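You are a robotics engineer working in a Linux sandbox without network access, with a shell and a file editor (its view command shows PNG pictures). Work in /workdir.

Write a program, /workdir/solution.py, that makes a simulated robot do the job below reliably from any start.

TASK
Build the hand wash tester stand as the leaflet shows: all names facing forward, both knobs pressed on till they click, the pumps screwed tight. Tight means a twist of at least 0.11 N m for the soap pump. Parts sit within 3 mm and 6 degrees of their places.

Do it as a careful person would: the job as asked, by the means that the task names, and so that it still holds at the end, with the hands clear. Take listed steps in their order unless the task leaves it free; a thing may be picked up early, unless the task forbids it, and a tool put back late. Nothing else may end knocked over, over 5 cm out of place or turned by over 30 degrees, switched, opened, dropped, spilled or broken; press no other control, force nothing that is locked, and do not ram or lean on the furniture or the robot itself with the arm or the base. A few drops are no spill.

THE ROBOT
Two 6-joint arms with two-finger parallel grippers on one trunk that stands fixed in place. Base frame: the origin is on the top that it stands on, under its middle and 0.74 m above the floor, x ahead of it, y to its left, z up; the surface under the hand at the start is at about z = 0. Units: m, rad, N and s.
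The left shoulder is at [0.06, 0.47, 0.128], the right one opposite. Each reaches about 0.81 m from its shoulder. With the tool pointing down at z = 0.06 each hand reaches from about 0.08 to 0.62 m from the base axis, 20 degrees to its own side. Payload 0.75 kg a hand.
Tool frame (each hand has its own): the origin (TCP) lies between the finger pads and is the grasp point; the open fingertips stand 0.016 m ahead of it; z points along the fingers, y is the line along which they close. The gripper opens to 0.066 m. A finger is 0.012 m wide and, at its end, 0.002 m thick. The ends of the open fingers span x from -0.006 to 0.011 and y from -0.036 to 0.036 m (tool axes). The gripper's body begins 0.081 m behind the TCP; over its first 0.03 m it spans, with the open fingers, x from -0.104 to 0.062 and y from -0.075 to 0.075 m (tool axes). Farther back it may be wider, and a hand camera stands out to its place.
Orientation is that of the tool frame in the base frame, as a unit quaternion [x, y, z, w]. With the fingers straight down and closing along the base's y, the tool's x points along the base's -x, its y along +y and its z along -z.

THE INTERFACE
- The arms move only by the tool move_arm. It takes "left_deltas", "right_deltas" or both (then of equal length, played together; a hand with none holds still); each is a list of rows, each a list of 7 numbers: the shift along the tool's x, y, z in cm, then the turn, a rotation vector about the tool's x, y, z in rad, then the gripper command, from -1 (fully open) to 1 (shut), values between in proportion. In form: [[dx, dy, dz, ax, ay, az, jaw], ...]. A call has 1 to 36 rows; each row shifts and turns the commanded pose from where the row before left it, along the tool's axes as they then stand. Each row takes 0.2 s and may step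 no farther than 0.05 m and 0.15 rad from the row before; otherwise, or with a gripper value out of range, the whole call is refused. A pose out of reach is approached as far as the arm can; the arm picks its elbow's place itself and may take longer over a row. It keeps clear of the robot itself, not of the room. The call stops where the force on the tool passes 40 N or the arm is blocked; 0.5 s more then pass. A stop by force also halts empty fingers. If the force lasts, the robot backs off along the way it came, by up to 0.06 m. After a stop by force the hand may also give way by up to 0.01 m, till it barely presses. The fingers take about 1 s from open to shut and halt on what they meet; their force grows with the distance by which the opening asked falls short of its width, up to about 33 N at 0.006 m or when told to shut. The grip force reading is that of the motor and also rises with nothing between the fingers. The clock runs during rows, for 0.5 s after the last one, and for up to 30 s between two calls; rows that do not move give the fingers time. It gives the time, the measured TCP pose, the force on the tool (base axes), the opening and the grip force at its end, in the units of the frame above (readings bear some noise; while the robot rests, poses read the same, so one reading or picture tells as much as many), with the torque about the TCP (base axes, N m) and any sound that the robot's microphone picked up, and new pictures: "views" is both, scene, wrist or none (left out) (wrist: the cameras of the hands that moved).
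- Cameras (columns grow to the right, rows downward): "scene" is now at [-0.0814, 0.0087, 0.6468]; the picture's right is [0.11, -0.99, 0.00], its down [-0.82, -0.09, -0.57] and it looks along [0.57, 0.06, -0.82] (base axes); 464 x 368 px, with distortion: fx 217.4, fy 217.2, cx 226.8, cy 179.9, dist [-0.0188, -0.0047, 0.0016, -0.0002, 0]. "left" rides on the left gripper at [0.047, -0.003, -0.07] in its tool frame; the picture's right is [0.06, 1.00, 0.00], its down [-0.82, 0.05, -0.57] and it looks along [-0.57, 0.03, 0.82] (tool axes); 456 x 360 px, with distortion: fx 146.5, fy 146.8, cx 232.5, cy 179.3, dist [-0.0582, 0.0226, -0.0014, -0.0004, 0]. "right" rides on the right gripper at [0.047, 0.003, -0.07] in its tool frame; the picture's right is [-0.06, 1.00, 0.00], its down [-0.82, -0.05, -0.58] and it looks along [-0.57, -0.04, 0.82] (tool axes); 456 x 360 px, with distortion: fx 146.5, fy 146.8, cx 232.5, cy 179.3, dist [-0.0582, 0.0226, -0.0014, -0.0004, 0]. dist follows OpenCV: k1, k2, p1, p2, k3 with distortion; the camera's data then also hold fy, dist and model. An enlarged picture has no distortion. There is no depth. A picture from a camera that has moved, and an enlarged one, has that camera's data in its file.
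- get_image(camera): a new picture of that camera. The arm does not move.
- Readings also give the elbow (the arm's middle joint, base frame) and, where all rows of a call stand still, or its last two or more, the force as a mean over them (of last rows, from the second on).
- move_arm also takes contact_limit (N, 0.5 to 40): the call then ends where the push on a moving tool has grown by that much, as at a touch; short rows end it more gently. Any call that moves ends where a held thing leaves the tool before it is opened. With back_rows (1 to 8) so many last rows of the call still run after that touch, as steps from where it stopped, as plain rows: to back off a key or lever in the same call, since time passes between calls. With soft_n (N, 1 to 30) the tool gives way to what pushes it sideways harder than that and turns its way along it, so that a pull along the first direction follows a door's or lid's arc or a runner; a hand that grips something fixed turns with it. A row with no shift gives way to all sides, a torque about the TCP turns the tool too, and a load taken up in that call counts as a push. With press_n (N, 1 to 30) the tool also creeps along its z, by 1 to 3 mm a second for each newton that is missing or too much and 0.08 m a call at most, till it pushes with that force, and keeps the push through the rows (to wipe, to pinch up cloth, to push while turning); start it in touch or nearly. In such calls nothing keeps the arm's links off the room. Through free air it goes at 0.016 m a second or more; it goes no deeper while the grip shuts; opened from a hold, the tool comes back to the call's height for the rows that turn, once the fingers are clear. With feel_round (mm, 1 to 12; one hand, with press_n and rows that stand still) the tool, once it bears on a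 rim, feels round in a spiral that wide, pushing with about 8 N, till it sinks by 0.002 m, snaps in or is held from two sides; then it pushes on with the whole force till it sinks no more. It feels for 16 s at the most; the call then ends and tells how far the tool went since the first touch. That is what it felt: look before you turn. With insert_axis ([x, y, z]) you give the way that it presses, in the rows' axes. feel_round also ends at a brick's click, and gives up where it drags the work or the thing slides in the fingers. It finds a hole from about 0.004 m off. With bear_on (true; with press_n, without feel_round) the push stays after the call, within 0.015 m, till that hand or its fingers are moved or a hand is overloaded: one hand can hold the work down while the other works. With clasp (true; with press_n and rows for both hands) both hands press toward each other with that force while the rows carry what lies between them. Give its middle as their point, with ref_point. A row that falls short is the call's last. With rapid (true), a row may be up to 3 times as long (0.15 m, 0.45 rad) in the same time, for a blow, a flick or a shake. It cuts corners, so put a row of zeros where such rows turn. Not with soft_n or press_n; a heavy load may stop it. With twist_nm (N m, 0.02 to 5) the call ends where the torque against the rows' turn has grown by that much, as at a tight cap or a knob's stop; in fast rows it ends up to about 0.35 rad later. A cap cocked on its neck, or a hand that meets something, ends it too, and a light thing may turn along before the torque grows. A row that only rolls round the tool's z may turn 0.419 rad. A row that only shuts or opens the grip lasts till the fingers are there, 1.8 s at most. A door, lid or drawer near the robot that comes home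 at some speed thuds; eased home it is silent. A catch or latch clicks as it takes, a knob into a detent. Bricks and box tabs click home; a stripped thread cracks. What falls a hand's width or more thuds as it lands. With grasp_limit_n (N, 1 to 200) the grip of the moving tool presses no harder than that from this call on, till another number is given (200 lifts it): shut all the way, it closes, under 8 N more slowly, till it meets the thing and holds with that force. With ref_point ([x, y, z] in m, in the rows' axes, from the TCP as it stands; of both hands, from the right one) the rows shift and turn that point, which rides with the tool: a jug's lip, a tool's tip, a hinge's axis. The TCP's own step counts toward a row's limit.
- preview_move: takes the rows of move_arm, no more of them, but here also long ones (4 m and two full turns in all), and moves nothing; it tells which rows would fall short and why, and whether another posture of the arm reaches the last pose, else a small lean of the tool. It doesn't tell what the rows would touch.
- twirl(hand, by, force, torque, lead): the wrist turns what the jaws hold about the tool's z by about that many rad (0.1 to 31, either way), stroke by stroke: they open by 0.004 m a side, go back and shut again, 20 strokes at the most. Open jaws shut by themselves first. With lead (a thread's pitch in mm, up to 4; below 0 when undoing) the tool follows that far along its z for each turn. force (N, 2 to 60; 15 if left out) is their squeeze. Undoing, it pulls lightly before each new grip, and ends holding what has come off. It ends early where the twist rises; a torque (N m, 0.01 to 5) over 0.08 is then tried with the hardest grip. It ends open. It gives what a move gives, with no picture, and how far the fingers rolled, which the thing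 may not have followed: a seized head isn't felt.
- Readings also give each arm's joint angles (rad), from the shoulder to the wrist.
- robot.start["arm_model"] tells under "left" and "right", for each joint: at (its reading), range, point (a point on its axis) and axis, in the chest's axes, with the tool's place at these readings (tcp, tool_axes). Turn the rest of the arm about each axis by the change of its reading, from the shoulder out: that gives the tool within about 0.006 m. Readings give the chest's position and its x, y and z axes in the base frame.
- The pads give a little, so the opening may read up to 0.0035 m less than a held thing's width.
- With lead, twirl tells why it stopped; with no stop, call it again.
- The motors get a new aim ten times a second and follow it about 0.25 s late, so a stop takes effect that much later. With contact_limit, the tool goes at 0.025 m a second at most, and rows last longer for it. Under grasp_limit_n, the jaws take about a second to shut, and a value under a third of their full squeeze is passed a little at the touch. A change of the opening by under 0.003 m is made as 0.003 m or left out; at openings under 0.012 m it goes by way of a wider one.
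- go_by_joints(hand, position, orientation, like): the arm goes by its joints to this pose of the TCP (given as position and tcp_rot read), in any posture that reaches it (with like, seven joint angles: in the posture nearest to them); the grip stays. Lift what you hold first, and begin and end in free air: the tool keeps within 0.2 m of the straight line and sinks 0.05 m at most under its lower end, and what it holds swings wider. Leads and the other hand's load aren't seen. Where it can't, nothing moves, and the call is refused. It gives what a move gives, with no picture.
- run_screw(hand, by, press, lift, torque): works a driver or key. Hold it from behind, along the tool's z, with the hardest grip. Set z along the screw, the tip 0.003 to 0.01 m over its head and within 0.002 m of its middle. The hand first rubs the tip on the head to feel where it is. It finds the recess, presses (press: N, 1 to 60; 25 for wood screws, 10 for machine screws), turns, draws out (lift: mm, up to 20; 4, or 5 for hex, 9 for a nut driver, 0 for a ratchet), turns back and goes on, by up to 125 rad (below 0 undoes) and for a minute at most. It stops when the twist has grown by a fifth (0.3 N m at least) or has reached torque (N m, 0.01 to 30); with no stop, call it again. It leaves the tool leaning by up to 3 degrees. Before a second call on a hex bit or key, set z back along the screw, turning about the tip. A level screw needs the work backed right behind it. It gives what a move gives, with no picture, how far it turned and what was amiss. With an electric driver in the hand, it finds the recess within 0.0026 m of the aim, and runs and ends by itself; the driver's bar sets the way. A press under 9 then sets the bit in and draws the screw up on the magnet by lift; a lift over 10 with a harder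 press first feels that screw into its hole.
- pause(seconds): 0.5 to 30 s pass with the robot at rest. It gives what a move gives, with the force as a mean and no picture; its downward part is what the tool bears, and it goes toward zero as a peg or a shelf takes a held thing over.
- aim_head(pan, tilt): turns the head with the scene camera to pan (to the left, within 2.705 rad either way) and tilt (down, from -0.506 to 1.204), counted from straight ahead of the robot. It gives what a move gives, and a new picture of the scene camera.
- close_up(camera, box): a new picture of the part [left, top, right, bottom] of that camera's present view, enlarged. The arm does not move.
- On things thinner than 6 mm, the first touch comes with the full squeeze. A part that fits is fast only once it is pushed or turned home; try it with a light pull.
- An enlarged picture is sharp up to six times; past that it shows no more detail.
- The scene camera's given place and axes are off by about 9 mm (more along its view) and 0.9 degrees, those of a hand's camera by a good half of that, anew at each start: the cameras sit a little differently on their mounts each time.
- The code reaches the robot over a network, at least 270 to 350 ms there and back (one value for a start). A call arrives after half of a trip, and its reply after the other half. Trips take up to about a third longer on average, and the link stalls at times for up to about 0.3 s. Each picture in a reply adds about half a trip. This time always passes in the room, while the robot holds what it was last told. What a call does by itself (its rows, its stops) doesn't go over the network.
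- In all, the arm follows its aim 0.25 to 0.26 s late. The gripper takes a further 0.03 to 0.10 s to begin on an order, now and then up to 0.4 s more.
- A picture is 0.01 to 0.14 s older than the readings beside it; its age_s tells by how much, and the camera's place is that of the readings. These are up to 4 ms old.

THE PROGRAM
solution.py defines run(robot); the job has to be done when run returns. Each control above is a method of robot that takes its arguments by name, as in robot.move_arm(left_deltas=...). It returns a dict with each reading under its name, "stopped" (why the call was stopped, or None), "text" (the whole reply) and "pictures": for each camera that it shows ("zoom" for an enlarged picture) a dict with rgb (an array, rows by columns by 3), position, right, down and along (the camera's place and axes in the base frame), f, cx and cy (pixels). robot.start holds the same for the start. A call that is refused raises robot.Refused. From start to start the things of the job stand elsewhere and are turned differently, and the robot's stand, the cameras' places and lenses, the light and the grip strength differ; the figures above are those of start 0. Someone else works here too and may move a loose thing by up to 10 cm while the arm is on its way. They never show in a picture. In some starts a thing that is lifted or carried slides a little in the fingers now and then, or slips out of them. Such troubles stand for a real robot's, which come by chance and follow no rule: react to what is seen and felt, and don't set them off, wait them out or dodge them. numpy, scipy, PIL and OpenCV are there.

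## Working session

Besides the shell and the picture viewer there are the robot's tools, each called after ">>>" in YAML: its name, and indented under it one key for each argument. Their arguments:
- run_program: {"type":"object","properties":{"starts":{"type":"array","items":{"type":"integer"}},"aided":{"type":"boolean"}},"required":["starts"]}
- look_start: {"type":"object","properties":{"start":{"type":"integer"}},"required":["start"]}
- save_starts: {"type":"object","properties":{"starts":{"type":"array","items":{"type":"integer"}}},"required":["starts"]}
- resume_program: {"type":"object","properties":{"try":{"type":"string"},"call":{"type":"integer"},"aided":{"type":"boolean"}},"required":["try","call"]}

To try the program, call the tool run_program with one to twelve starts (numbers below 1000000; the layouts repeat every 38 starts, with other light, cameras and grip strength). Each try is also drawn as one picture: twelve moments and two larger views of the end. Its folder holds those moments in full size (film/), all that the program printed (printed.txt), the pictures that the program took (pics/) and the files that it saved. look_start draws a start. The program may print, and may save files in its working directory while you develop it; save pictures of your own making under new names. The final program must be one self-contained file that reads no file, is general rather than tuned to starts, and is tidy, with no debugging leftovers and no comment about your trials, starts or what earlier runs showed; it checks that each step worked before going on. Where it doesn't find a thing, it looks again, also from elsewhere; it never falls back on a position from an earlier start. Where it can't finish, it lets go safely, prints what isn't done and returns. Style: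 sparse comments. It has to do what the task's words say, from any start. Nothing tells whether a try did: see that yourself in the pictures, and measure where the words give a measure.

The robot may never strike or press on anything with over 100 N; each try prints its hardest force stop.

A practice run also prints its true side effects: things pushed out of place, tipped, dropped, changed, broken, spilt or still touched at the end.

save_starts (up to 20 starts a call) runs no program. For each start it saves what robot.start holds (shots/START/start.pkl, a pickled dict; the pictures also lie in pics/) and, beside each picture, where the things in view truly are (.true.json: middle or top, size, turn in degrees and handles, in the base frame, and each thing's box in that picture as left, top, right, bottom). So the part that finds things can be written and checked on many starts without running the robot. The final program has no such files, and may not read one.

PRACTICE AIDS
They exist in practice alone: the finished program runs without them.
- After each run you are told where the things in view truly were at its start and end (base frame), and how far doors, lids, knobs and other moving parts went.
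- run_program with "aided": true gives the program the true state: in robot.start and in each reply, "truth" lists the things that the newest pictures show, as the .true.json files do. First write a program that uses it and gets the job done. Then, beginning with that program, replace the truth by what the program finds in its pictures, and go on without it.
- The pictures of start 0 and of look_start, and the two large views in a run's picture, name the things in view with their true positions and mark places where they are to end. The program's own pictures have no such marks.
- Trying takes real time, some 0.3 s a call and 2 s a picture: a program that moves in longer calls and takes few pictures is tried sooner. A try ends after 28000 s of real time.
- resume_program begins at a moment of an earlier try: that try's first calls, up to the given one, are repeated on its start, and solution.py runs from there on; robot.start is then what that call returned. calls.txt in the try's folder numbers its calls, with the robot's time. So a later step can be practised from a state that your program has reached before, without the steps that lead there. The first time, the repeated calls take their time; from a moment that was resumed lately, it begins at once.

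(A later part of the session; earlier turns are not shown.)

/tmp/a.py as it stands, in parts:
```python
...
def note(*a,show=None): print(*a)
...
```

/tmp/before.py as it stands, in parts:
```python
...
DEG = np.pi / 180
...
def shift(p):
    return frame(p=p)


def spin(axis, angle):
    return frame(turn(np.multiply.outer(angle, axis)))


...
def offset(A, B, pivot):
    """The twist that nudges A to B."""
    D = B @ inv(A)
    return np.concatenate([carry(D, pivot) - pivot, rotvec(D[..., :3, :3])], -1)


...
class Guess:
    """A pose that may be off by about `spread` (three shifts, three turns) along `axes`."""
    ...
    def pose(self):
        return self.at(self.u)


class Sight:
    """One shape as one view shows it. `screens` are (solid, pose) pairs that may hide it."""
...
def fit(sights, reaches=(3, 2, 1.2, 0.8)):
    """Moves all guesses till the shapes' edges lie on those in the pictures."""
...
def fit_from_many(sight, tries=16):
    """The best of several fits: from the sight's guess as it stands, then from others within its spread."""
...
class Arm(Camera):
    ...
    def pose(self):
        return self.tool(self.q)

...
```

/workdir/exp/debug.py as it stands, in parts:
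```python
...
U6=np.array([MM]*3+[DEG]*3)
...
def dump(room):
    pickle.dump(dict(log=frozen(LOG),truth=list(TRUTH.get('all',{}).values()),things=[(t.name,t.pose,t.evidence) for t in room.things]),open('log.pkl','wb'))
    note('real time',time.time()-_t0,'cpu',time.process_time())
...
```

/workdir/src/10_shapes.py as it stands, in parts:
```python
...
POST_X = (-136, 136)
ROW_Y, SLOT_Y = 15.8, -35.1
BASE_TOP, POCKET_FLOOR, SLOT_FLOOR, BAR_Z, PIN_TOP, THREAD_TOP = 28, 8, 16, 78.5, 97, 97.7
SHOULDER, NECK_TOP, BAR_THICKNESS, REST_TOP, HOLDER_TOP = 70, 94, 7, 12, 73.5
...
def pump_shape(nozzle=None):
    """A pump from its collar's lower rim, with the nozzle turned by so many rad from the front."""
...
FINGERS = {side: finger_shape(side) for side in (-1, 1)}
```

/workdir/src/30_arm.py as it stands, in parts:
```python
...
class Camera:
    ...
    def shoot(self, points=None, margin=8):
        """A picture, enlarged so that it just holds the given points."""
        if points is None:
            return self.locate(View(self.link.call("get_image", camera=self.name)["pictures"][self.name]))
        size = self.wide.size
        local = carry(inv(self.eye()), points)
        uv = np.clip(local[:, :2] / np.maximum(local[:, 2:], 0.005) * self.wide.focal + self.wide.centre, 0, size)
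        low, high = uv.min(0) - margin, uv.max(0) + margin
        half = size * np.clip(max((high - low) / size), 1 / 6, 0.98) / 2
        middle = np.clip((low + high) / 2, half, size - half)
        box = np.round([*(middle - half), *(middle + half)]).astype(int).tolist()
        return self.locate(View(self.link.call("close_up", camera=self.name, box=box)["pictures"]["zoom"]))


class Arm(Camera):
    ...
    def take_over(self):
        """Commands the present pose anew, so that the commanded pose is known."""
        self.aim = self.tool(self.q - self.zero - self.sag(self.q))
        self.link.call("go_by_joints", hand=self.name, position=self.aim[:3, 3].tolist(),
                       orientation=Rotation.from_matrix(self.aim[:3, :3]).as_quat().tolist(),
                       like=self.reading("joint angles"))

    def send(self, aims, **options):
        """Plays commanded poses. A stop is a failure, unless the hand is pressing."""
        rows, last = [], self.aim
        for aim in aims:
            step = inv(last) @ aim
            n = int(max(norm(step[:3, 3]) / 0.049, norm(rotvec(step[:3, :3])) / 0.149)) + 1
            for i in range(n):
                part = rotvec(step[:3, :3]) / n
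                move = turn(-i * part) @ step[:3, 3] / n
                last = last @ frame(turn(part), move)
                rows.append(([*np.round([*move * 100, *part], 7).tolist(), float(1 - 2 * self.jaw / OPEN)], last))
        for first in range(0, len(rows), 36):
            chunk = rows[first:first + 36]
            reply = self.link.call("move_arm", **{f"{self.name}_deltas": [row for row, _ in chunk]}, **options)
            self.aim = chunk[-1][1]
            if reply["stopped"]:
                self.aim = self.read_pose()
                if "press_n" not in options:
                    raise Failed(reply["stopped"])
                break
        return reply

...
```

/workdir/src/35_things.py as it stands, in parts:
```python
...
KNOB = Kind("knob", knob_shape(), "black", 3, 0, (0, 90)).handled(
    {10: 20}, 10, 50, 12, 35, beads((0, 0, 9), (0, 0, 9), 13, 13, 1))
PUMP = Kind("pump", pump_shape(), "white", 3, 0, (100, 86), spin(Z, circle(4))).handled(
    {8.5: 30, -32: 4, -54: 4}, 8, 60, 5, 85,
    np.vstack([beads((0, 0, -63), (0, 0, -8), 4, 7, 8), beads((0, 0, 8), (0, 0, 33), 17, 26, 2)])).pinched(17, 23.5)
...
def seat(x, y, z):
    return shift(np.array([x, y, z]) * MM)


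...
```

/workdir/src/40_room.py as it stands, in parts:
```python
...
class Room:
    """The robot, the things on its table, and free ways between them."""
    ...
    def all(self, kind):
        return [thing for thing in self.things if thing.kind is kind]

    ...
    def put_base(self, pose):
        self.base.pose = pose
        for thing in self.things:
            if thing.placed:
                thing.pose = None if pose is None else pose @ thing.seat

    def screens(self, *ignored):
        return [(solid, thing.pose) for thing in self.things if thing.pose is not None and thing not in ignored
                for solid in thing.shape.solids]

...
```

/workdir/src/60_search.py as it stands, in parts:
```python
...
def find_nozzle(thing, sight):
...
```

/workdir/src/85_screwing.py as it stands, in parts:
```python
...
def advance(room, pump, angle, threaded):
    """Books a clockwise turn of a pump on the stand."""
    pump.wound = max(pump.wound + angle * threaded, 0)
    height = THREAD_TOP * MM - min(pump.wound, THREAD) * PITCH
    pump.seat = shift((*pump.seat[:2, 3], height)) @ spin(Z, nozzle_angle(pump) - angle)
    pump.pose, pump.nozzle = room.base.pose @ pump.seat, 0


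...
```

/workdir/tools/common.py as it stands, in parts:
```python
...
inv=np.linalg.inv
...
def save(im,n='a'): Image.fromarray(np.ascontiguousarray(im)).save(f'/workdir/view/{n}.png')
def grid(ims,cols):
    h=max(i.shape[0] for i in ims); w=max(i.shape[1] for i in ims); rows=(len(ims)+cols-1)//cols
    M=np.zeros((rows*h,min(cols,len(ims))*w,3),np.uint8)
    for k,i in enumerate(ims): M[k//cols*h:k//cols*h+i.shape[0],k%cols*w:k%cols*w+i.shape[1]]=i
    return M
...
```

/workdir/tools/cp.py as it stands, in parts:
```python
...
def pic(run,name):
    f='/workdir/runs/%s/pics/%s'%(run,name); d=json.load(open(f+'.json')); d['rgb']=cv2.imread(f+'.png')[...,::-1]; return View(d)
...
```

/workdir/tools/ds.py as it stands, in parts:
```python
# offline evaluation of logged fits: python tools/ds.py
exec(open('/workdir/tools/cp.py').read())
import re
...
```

View /workdir/runs/033_start26/film.png

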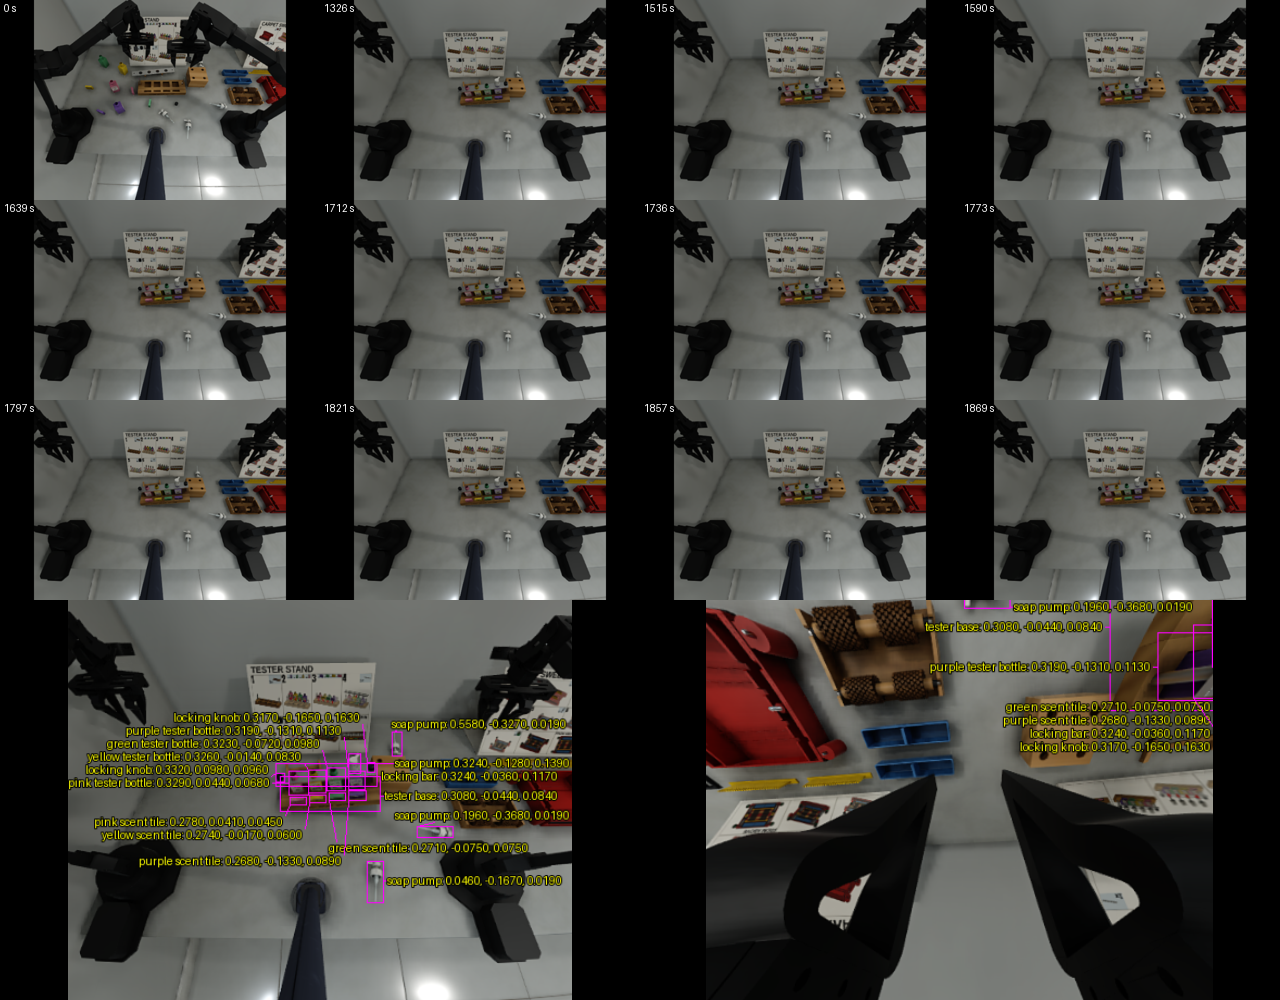

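```bash
cd /workdir; ls runs/033_start26 runs/033_start26/pics | head -20; ls runs/033_start26/pics | wc -l; awk '{print $1,$2,$4}' runs/033_start26/calls.txt | sed -n '380,470p' | paste -sd' ' | sed 's/move_arm/M/g;s/go_by_joints/J/g;s/get_image/I/g;s/close_up/C/g'
```

```text
runs/033_start26:
calls.txt
film
film.png
pics
printed.txt
solution.py

runs/033_start26/pics:
000_left.json
000_left.png
000_right.json
000_right.png
000_scene.json
000_scene.png
006_scene.json
006_scene.png
007_scene.json
007_scene.png
008_zoom.json
768
380 934.1 M 381 934.5 I 382 941.4 M 383 941.8 C 384 945.9 M 385 947.8 M 386 949.7 M 387 952.0 M 388 952.4 I 389 958.7 M 390 959.1 I 391 961.7 M 392 962.1 I 393 965.1 M 394 968.4 M 395 969.5 J 396 970.6 J 397 972.3 M 398 974.6 M 399 978.5 M 400 978.9 I 401 986.5 M 402 986.9 C 403 991.4 M 404 993.2 M 405 995.0 M 406 997.3 M 407 997.7 I 408 1003.9 M 409 1004.3 I 410 1008.8 M 411 1009.1 I 412 1012.4 M 413 1015.7 M 414 1016.9 J 415 1018.5 M 416 1021.0 M 417 1028.2 M 418 1028.6 I 419 1032.8 M 420 1033.2 I 421 1033.9 C 422 1036.7 M 423 1040.3 M 424 1042.2 M 425 1044.0 M 426 1046.0 M 427 1048.4 M 428 1054.1 M 429 1057.0 M 430 1074.1 M 431 1075.2 J 432 1076.9 M 433 1079.5 M 434 1079.8 I 435 1080.6 C 436 1089.1 M 437 1092.8 M 438 1094.7 M 439 1096.6 M 440 1098.5 M 441 1100.8 M 442 1105.5 M 443 1108.4 M 444 1111.7 M 445 1112.9 J 446 1114.5 M 447 1116.8 M 448 1117.2 I 449 1118.0 C 450 1122.0 M 451 1125.6 M 452 1127.5 M 453 1129.3 M 454 1131.2 M 455 1133.7 M 456 1139.4 M 457 1142.3 M 458 1145.6 M 459 1146.7 J 460 1148.4 M 461 1150.8 M 462 1151.2 I 463 1152.0 C 464 1157.5 M 465 1161.2 M 466 1163.0 M 467 1165.5 M 468 1167.4 M 469 1169.9 M 470 1175.6 M
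```

```bash
cd /workdir; awk '{print $1,$2,$4}' runs/033_start26/calls.txt | sed -n '470,530p' | paste -sd' ' | sed 's/move_arm/M/g;s/go_by_joints/J/g;s/get_image/I/g;s/close_up/C/g'; cat > tools/sheet.py <<'EOF'
# sheet.py run from to cols [filter] [width]
import sys,glob,cv2,numpy as np,os
run,a,b,cols=sys.argv[1],int(sys.argv[2]),int(sys.argv[3]),int(sys.argv[4]); flt=sys.argv[5] if len(sys.argv)>5 else ''; W=int(sys.argv[6]) if len(sys.argv)>6 else 320
fs=[f for f in sorted(glob.glob('/workdir/runs/%s/pics/*.png'%run)) if a<=int(os.path.basename(f).split('_')[0])<=b and flt in os.path.basename(f)]
ims=[cv2.putText(cv2.resize(cv2.imread(f),(W,W*4//5),interpolation=cv2.INTER_AREA),os.path.basename(f)[:-4],(3,14),0,.5,(0,255,255),1) for f in fs]
ims+=[ims[0]*0]*(-len(ims)%cols)
cv2.imwrite('/workdir/view/a.png',np.vstack([np.hstack(ims[i:i+cols]) for i in range(0,len(ims),cols)])); print(len(fs))
EOF
python tools/sheet.py 033_start26 405 510 5 '' 280
```

```text
470 1175.6 M 471 1178.5 M 472 1181.8 M 473 1182.9 J 474 1184.6 M 475 1187.1 M 476 1187.5 I 477 1188.2 C 478 1193.4 M 479 1197.1 M 480 1199.0 M 481 1201.1 M 482 1212.0 M 483 1213.4 M 484 1214.4 J 485 1216.1 M 486 1218.4 M 487 1218.8 I 488 1219.5 C 489 1228.8 M 490 1231.8 M 491 1235.4 M 492 1237.3 M 493 1239.4 M 494 1248.7 M 495 1252.2 M 496 1253.2 J 497 1254.9 M 498 1257.2 M 499 1257.6 I 500 1259.1 J 501 1260.2 J 502 1262.2 M 503 1264.0 M 504 1268.9 M 505 1269.4 I 506 1270.0 I 507 1276.8 C 508 1277.6 C 509 1279.1 J 510 1280.2 J 511 1280.5 I 512 1281.1 I 513 1287.9 C 514 1288.7 C 515 1290.2 J 516 1291.3 J 517 1291.7 I 518 1292.2 I 519 1299.3 C 520 1300.1 C 521 1301.6 J 522 1302.7 J 523 1303.0 I 524 1303.6 I 525 1310.6 C 526 1311.4 C 527 1312.9 J 528 1314.0 J 529 1314.3 I 530 1315.0 I
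20
```

View /workdir/view/a.png

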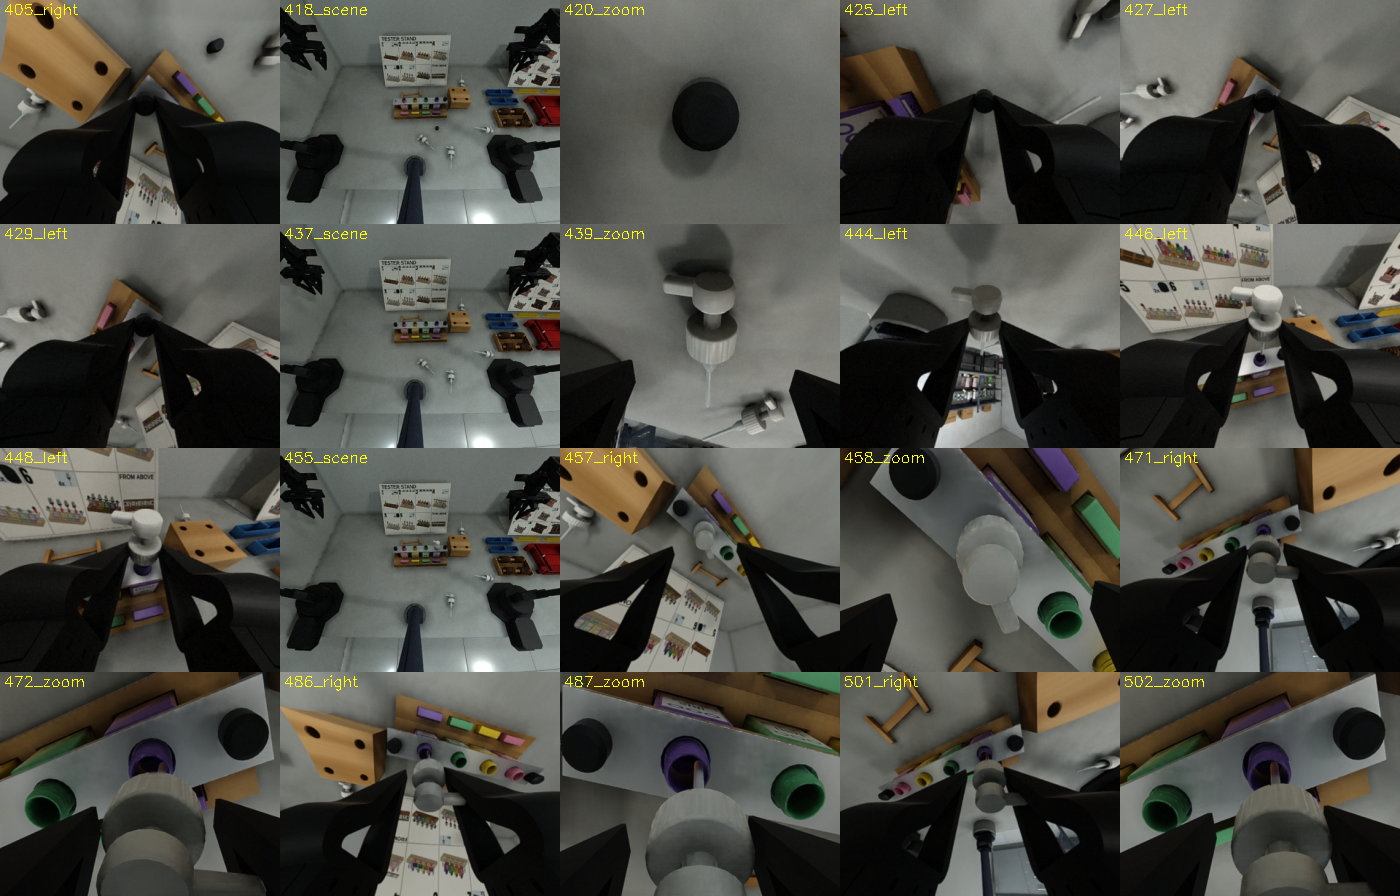

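```bash
cd /workdir; cat tools/cp.py | head -40; cat tools/fits.py; sed -n 1,40p exp/debug.py
```

```text
# offline: room from a checkpoint, views from pics
exec(open('/workdir/tools/dev.py').read())
import os,json; os.makedirs('/tmp/w',exist_ok=True); os.chdir('/tmp/w'); exec(open('/workdir/exp/debug.py').read())
class Dummy:
    start=pickle.load(open('/workdir/shots/4/start.pkl','rb')); Refused=KeyError
    def pause(**k): return Dummy.start
def room_at(run,call): return restore(Dummy,run,call)
def pic(run,name):
    f='/workdir/runs/%s/pics/%s'%(run,name); d=json.load(open(f+'.json')); d['rgb']=cv2.imread(f+'.png')[...,::-1]; return View(d)
def logged(run,n,shape):
    d=pickle.load(open('/workdir/runs/%s/fits/%03d.pkl'%(run,n),'rb')); v=View(dict(d['raw'],rgb=cv2.imdecode(d['raw']['rgb'],1))); v.pose=d['pose']; v.tool=d['tool']; v.fingers=[(Solid(c),p) for c,p in d['fingers']]
    g=Guess(np.eye(4)); g.__dict__.update(d['guess']); s=Sight(v,shape,d['tone'],g,screens=[(Solid(c),p) for c,p in d['screens']]); s.truth=d['truth']; s.a=d['a']; return s
def spot_case(run,name,cp):
    d=pickle.load(open('/workdir/runs/%s/spot_%s.pkl'%(run,name),'rb')); room=room_at(run,int(min(glob.glob('/workdir/runs/%s/cp_*'%run)).split('cp_')[1][:-4]))
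    room.things=[t for t in make_things() if t.name in [x['name'] for x in d['things']]]; room.base=room.things[0]
    for t,x in zip(room.things,d['things']): t.__dict__.update(x); t.rest=next((r for r in t.kind.rests if np.allclose(r,t.rest)),t.rest)
    vs=[]
    for x in d['views']:
        v=View(dict(x['raw'],rgb=cv2.imdecode(x['raw']['rgb'],1))); v.pose=x['pose']; v.fingers=[(Solid(c),p) for c,p in x['fingers']]; vs.append(v)
    return room,room.things[d['i']],vs
# fits.py run cols  start:n,n  start:n ...
import sys,cv2,numpy as np
sys.path.insert(0,'/workdir/tools')
from common import grid,save
ims=[]
for a in sys.argv[3:]:
    s,ns=a.split(':')
    for n in ns.split(','): ims.append(cv2.imread('/workdir/runs/%03d_start%s/fits/%03d.jpg'%(int(sys.argv[1]),s,int(n)))[...,::-1])
save(grid(ims,int(sys.argv[2])))
import pickle, time, os
np.set_printoptions(precision=2,suppress=True,linewidth=220)
U6=np.array([MM]*3+[DEG]*3)
LOG=[]; _out=open('debug.txt','w'); _now=[0,0]; TRUTH={}; _n=[0]; _t0=time.time()
def note(*a,show=None):
    tag=''
    if show:
        _n[0]+=1; tag='#%d'%_n[0]; im=(np.clip(show[0].view.rgb/2,0,1)**0.7*255).astype(np.uint8)
        for si in show:
            if not len(getattr(si,'points',[])): continue
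            uv=si.pixels(si.points); good=getattr(si,'good',[])
            if len(good)!=len(uv): good=np.ones(len(uv),bool)
            for p,g in zip(uv,good): cv2.circle(im,tuple(int(x) for x in np.clip(p*16,-1e5,1e5)),9,(0,255,0) if g else (255,0,0),-1,cv2.LINE_AA,4)
        cv2.putText(im,tag+' '+' '.join(x for x in a if isinstance(x,str)),(2,12),0,.45,(255,255,0))
        os.makedirs('fits',exist_ok=True); si=show[0]; v=si.view
        if hasattr(v,'raw'): pickle.dump(dict(a=a,raw=dict(v.raw,rgb=cv2.imencode('.png',v.raw['rgb'])[1]),pose=v.pose,tool=getattr(v,'tool',None),fingers=[(x.corners,p) for x,p in v.fingers],tone=si.tone_name,guess=si.thing.__dict__,screens=[(x.corners,p) for x,p in si.screens],truth=TRUTH.get('now')),open('fits/%03d.pkl'%_n[0],'wb'))
        cv2.imwrite('fits/%03d.jpg'%_n[0],im[...,::-1],[1,93])
    print('[%d %.0fs]'%tuple(_now)+tag,*[round(float(x),3) if isinstance(x,(float,np.floating)) else x for x in a],file=_out,flush=True)
_call=Link.call
def _logged(self,name,**k):
    _now[0]+=1
    r=_call(self,name,**k); _now[1]=self.state['time_s']
    if 'truth' in r: TRUTH['now']=r['truth']; TRUTH.setdefault('all',{}).update({(t['name'],*t['centre']):t for t in r['truth']})
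    extra=[l for l in r['text'].split('\n') if not l.startswith(('left_','right_','chest','head pan','time_s','left joints allow','right joints allow')) and 'times; it has' not in l and l.strip()]
    if extra and name not in('get_image','go_by_joints','aim_head'): note('   >>',name,{a:b for a,b in k.items() if 'deltas' not in a and a!='insert_axis'},' | '.join(extra).replace('; the commanded pose is now the measured one','.').replace('it sank and bears again, or is held from two sides','SANK').replace(' tool went since the first touch',''))
    return r
Link.call=_logged
def frozen(x):
    if isinstance(x,View): return dict(x.__dict__,rgb=x.rgb.astype(np.float16),fingers=[(s.corners,p) for s,p in x.fingers],maps={},raw=None)
    return type(x)(frozen(y) for y in x) if isinstance(x,(list,tuple)) else x
def dump(room):
    pickle.dump(dict(log=frozen(LOG),truth=list(TRUTH.get('all',{}).values()),things=[(t.name,t.pose,t.evidence) for t in room.things]),open('log.pkl','wb'))
    note('real time',time.time()-_t0,'cpu',time.process_time())
_AK=('zero','mount','nominal_mount','aim','jaw','bias','grasp','wide','origin')
def checkpoint(room):
    th=[{k:v for k,v in t.__dict__.items() if k!='kind'} for t in room.things]
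    arms=[dict({k:frozen(getattr(a,k)) for k in _AK},held=room.things.index(a.held) if a.held else None) for a in room.arms]
    pickle.dump((th,arms,room.head.error,frozen(room.head.wide)),open('cp_%d.pkl'%_now[0],'wb')); note('CHECKPOINT',_now[0])
def thawed(d):
    v=View.__new__(View); v.__dict__.update(d); v.rgb=v.rgb.astype(np.float32); v.fingers=[(Solid(c),p) for c,p in d['fingers']]; v.maps={}; return v
```

```bash
cd /workdir; cat > /tmp/n1.py <<'EOF'
exec(open('/workdir/tools/cp.py').read())
room=Room(Dummy); room.ready=True
for t in room.things:
    if t.seat is not None: t.placed=True
for k,x in zip(room.all(KNOB),POST_X): k.seat=seat(x,ROW_Y,BAR_Z+BAR_THICKNESS); k.placed=True
room.put_base(shift((.313,-.028,0))@spin(Z,-88*DEG))
v=pic('033_start26','457_right'); z=pic('033_start26','458_zoom')
arm=room.arms[1]; F=[(solid, inv(arm.mount) @ shift(side * .066 / 2 * Y)) for side, finger in FINGERS.items() for solid in finger.solids]
v.fingers=z.fingers=F
best=None
rng=np.random.default_rng(0)
for k in range(25):
    cam=Guess(v.pose,(10,10,10,3,3,5)); cam.u=rng.normal(0,.8,6)
    ss=[Sight(v,t.shape,t.tone,Guess(t.pose),cam,room.screens(t)) for t in room.things if t.pose is not None]
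    fit(ss,(8,6,4,2.5,1.5,1)); sc=sum(s.count for s in ss)/sum(s.outline.sum() for s in ss)
    if best is None or sc>best[0]: best=sc,cam.pose,ss
print(best[0]); note('base',show=best[2]); z.pose=best[1]@inv(v.given)@z.given
pump=room.all(PUMP)[0]; pump.seat=seat(90,ROW_Y,THREAD_TOP); pump.placed=True
pickle.dump((z.pose,room.base.pose),open('/tmp/n1.pkl','wb'))
for a0 in (-112,-100,-125,-60):
    pump.nozzle=0; pump.seat=seat(90,ROW_Y,THREAD_TOP)@spin(Z,a0*DEG); advance(room,pump,0,False)
    body=fit_from_many(Sight(z,PUMP.shape,'white',Guess(pump.pose,(2.5,2.5,4,8,8,0)),screens=room.screens(pump)),60)
    find_nozzle(pump,body)
    whole=Sight(z,pump_shape(0),'white',Guess(body.thing.pose@spin(Z,pump.nozzle),(1,1,1,1,1,8)),screens=room.screens(pump)); fit([whole],(2,1.2,.8))
    print(a0,body.share,whole.share,a0+pump.nozzle/DEG,offset(pump.pose,whole.thing.pose,pump.pose[:3,3])/U6); note('p',show=[whole])
from common import grid,save
save(grid([cv2.imread('fits/%03d.jpg'%n)[...,::-1] for n in (1,2,3)],3))
EOF
cd /workdir; PYTHONPATH=tools python /tmp/n1.py
```

```text
Traceback (most recent call last):
  File "/tmp/n1.py", line 1, in <module>
    exec(open('/workdir/tools/cp.py').read())
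    ~~~~^^^^^^^^^^^^^^^^^^^^^^^^^^^^^^^^^^^^^
  File "<string>", line 2, in <module>
  File "<string>", line 3, in <module>
  File "/workdir/src/00_head.py", line 11, in <module>
    import cv2
ModuleNotFoundError: No module named 'cv2'
```

View /workdir/view/a.png

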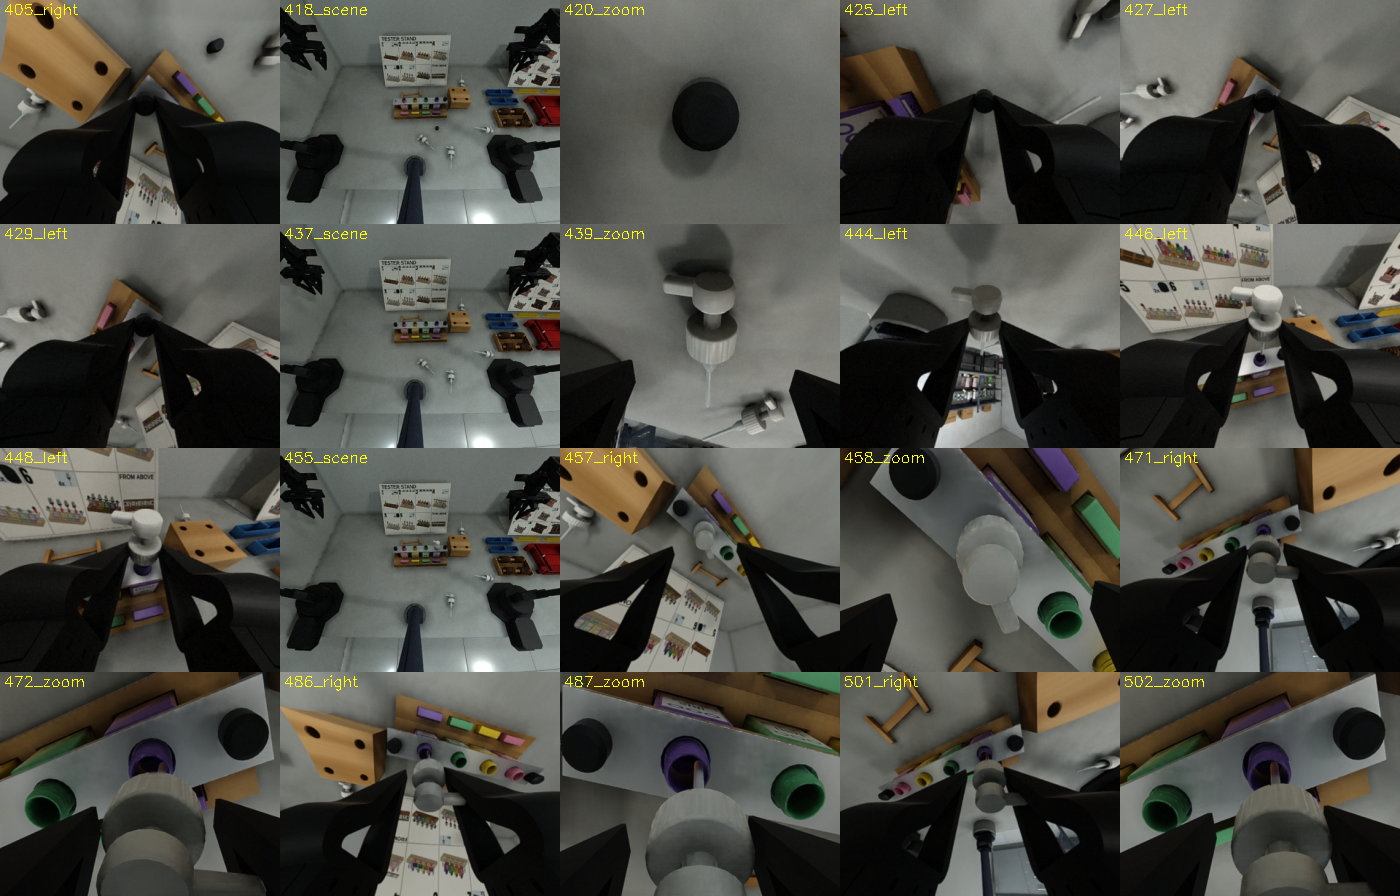

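```bash
cd /workdir; PYTHONPATH=$PYTHONPATH:/workdir/tools python /tmp/n1.py
```

```text
0.9163879598662207
-112 0.9090909090909091 0.891566265060241 -112.0 [-0.57 -0.37 -0.56 -0.2  -0.67 -2.59]
-100 0.8923076923076924 0.9036144578313253 240.0 [ -0.58  -0.37  -0.46  -0.06  -0.74 -14.67]
-125 0.9230769230769231 0.891566265060241 -115.0 [-0.59 -0.3  -0.65 -0.14 -0.56 10.49]
-60 0.8923076923076924 0.891566265060241 250.0 [ -0.57  -0.36  -0.55   0.13  -0.7  -54.56]
```

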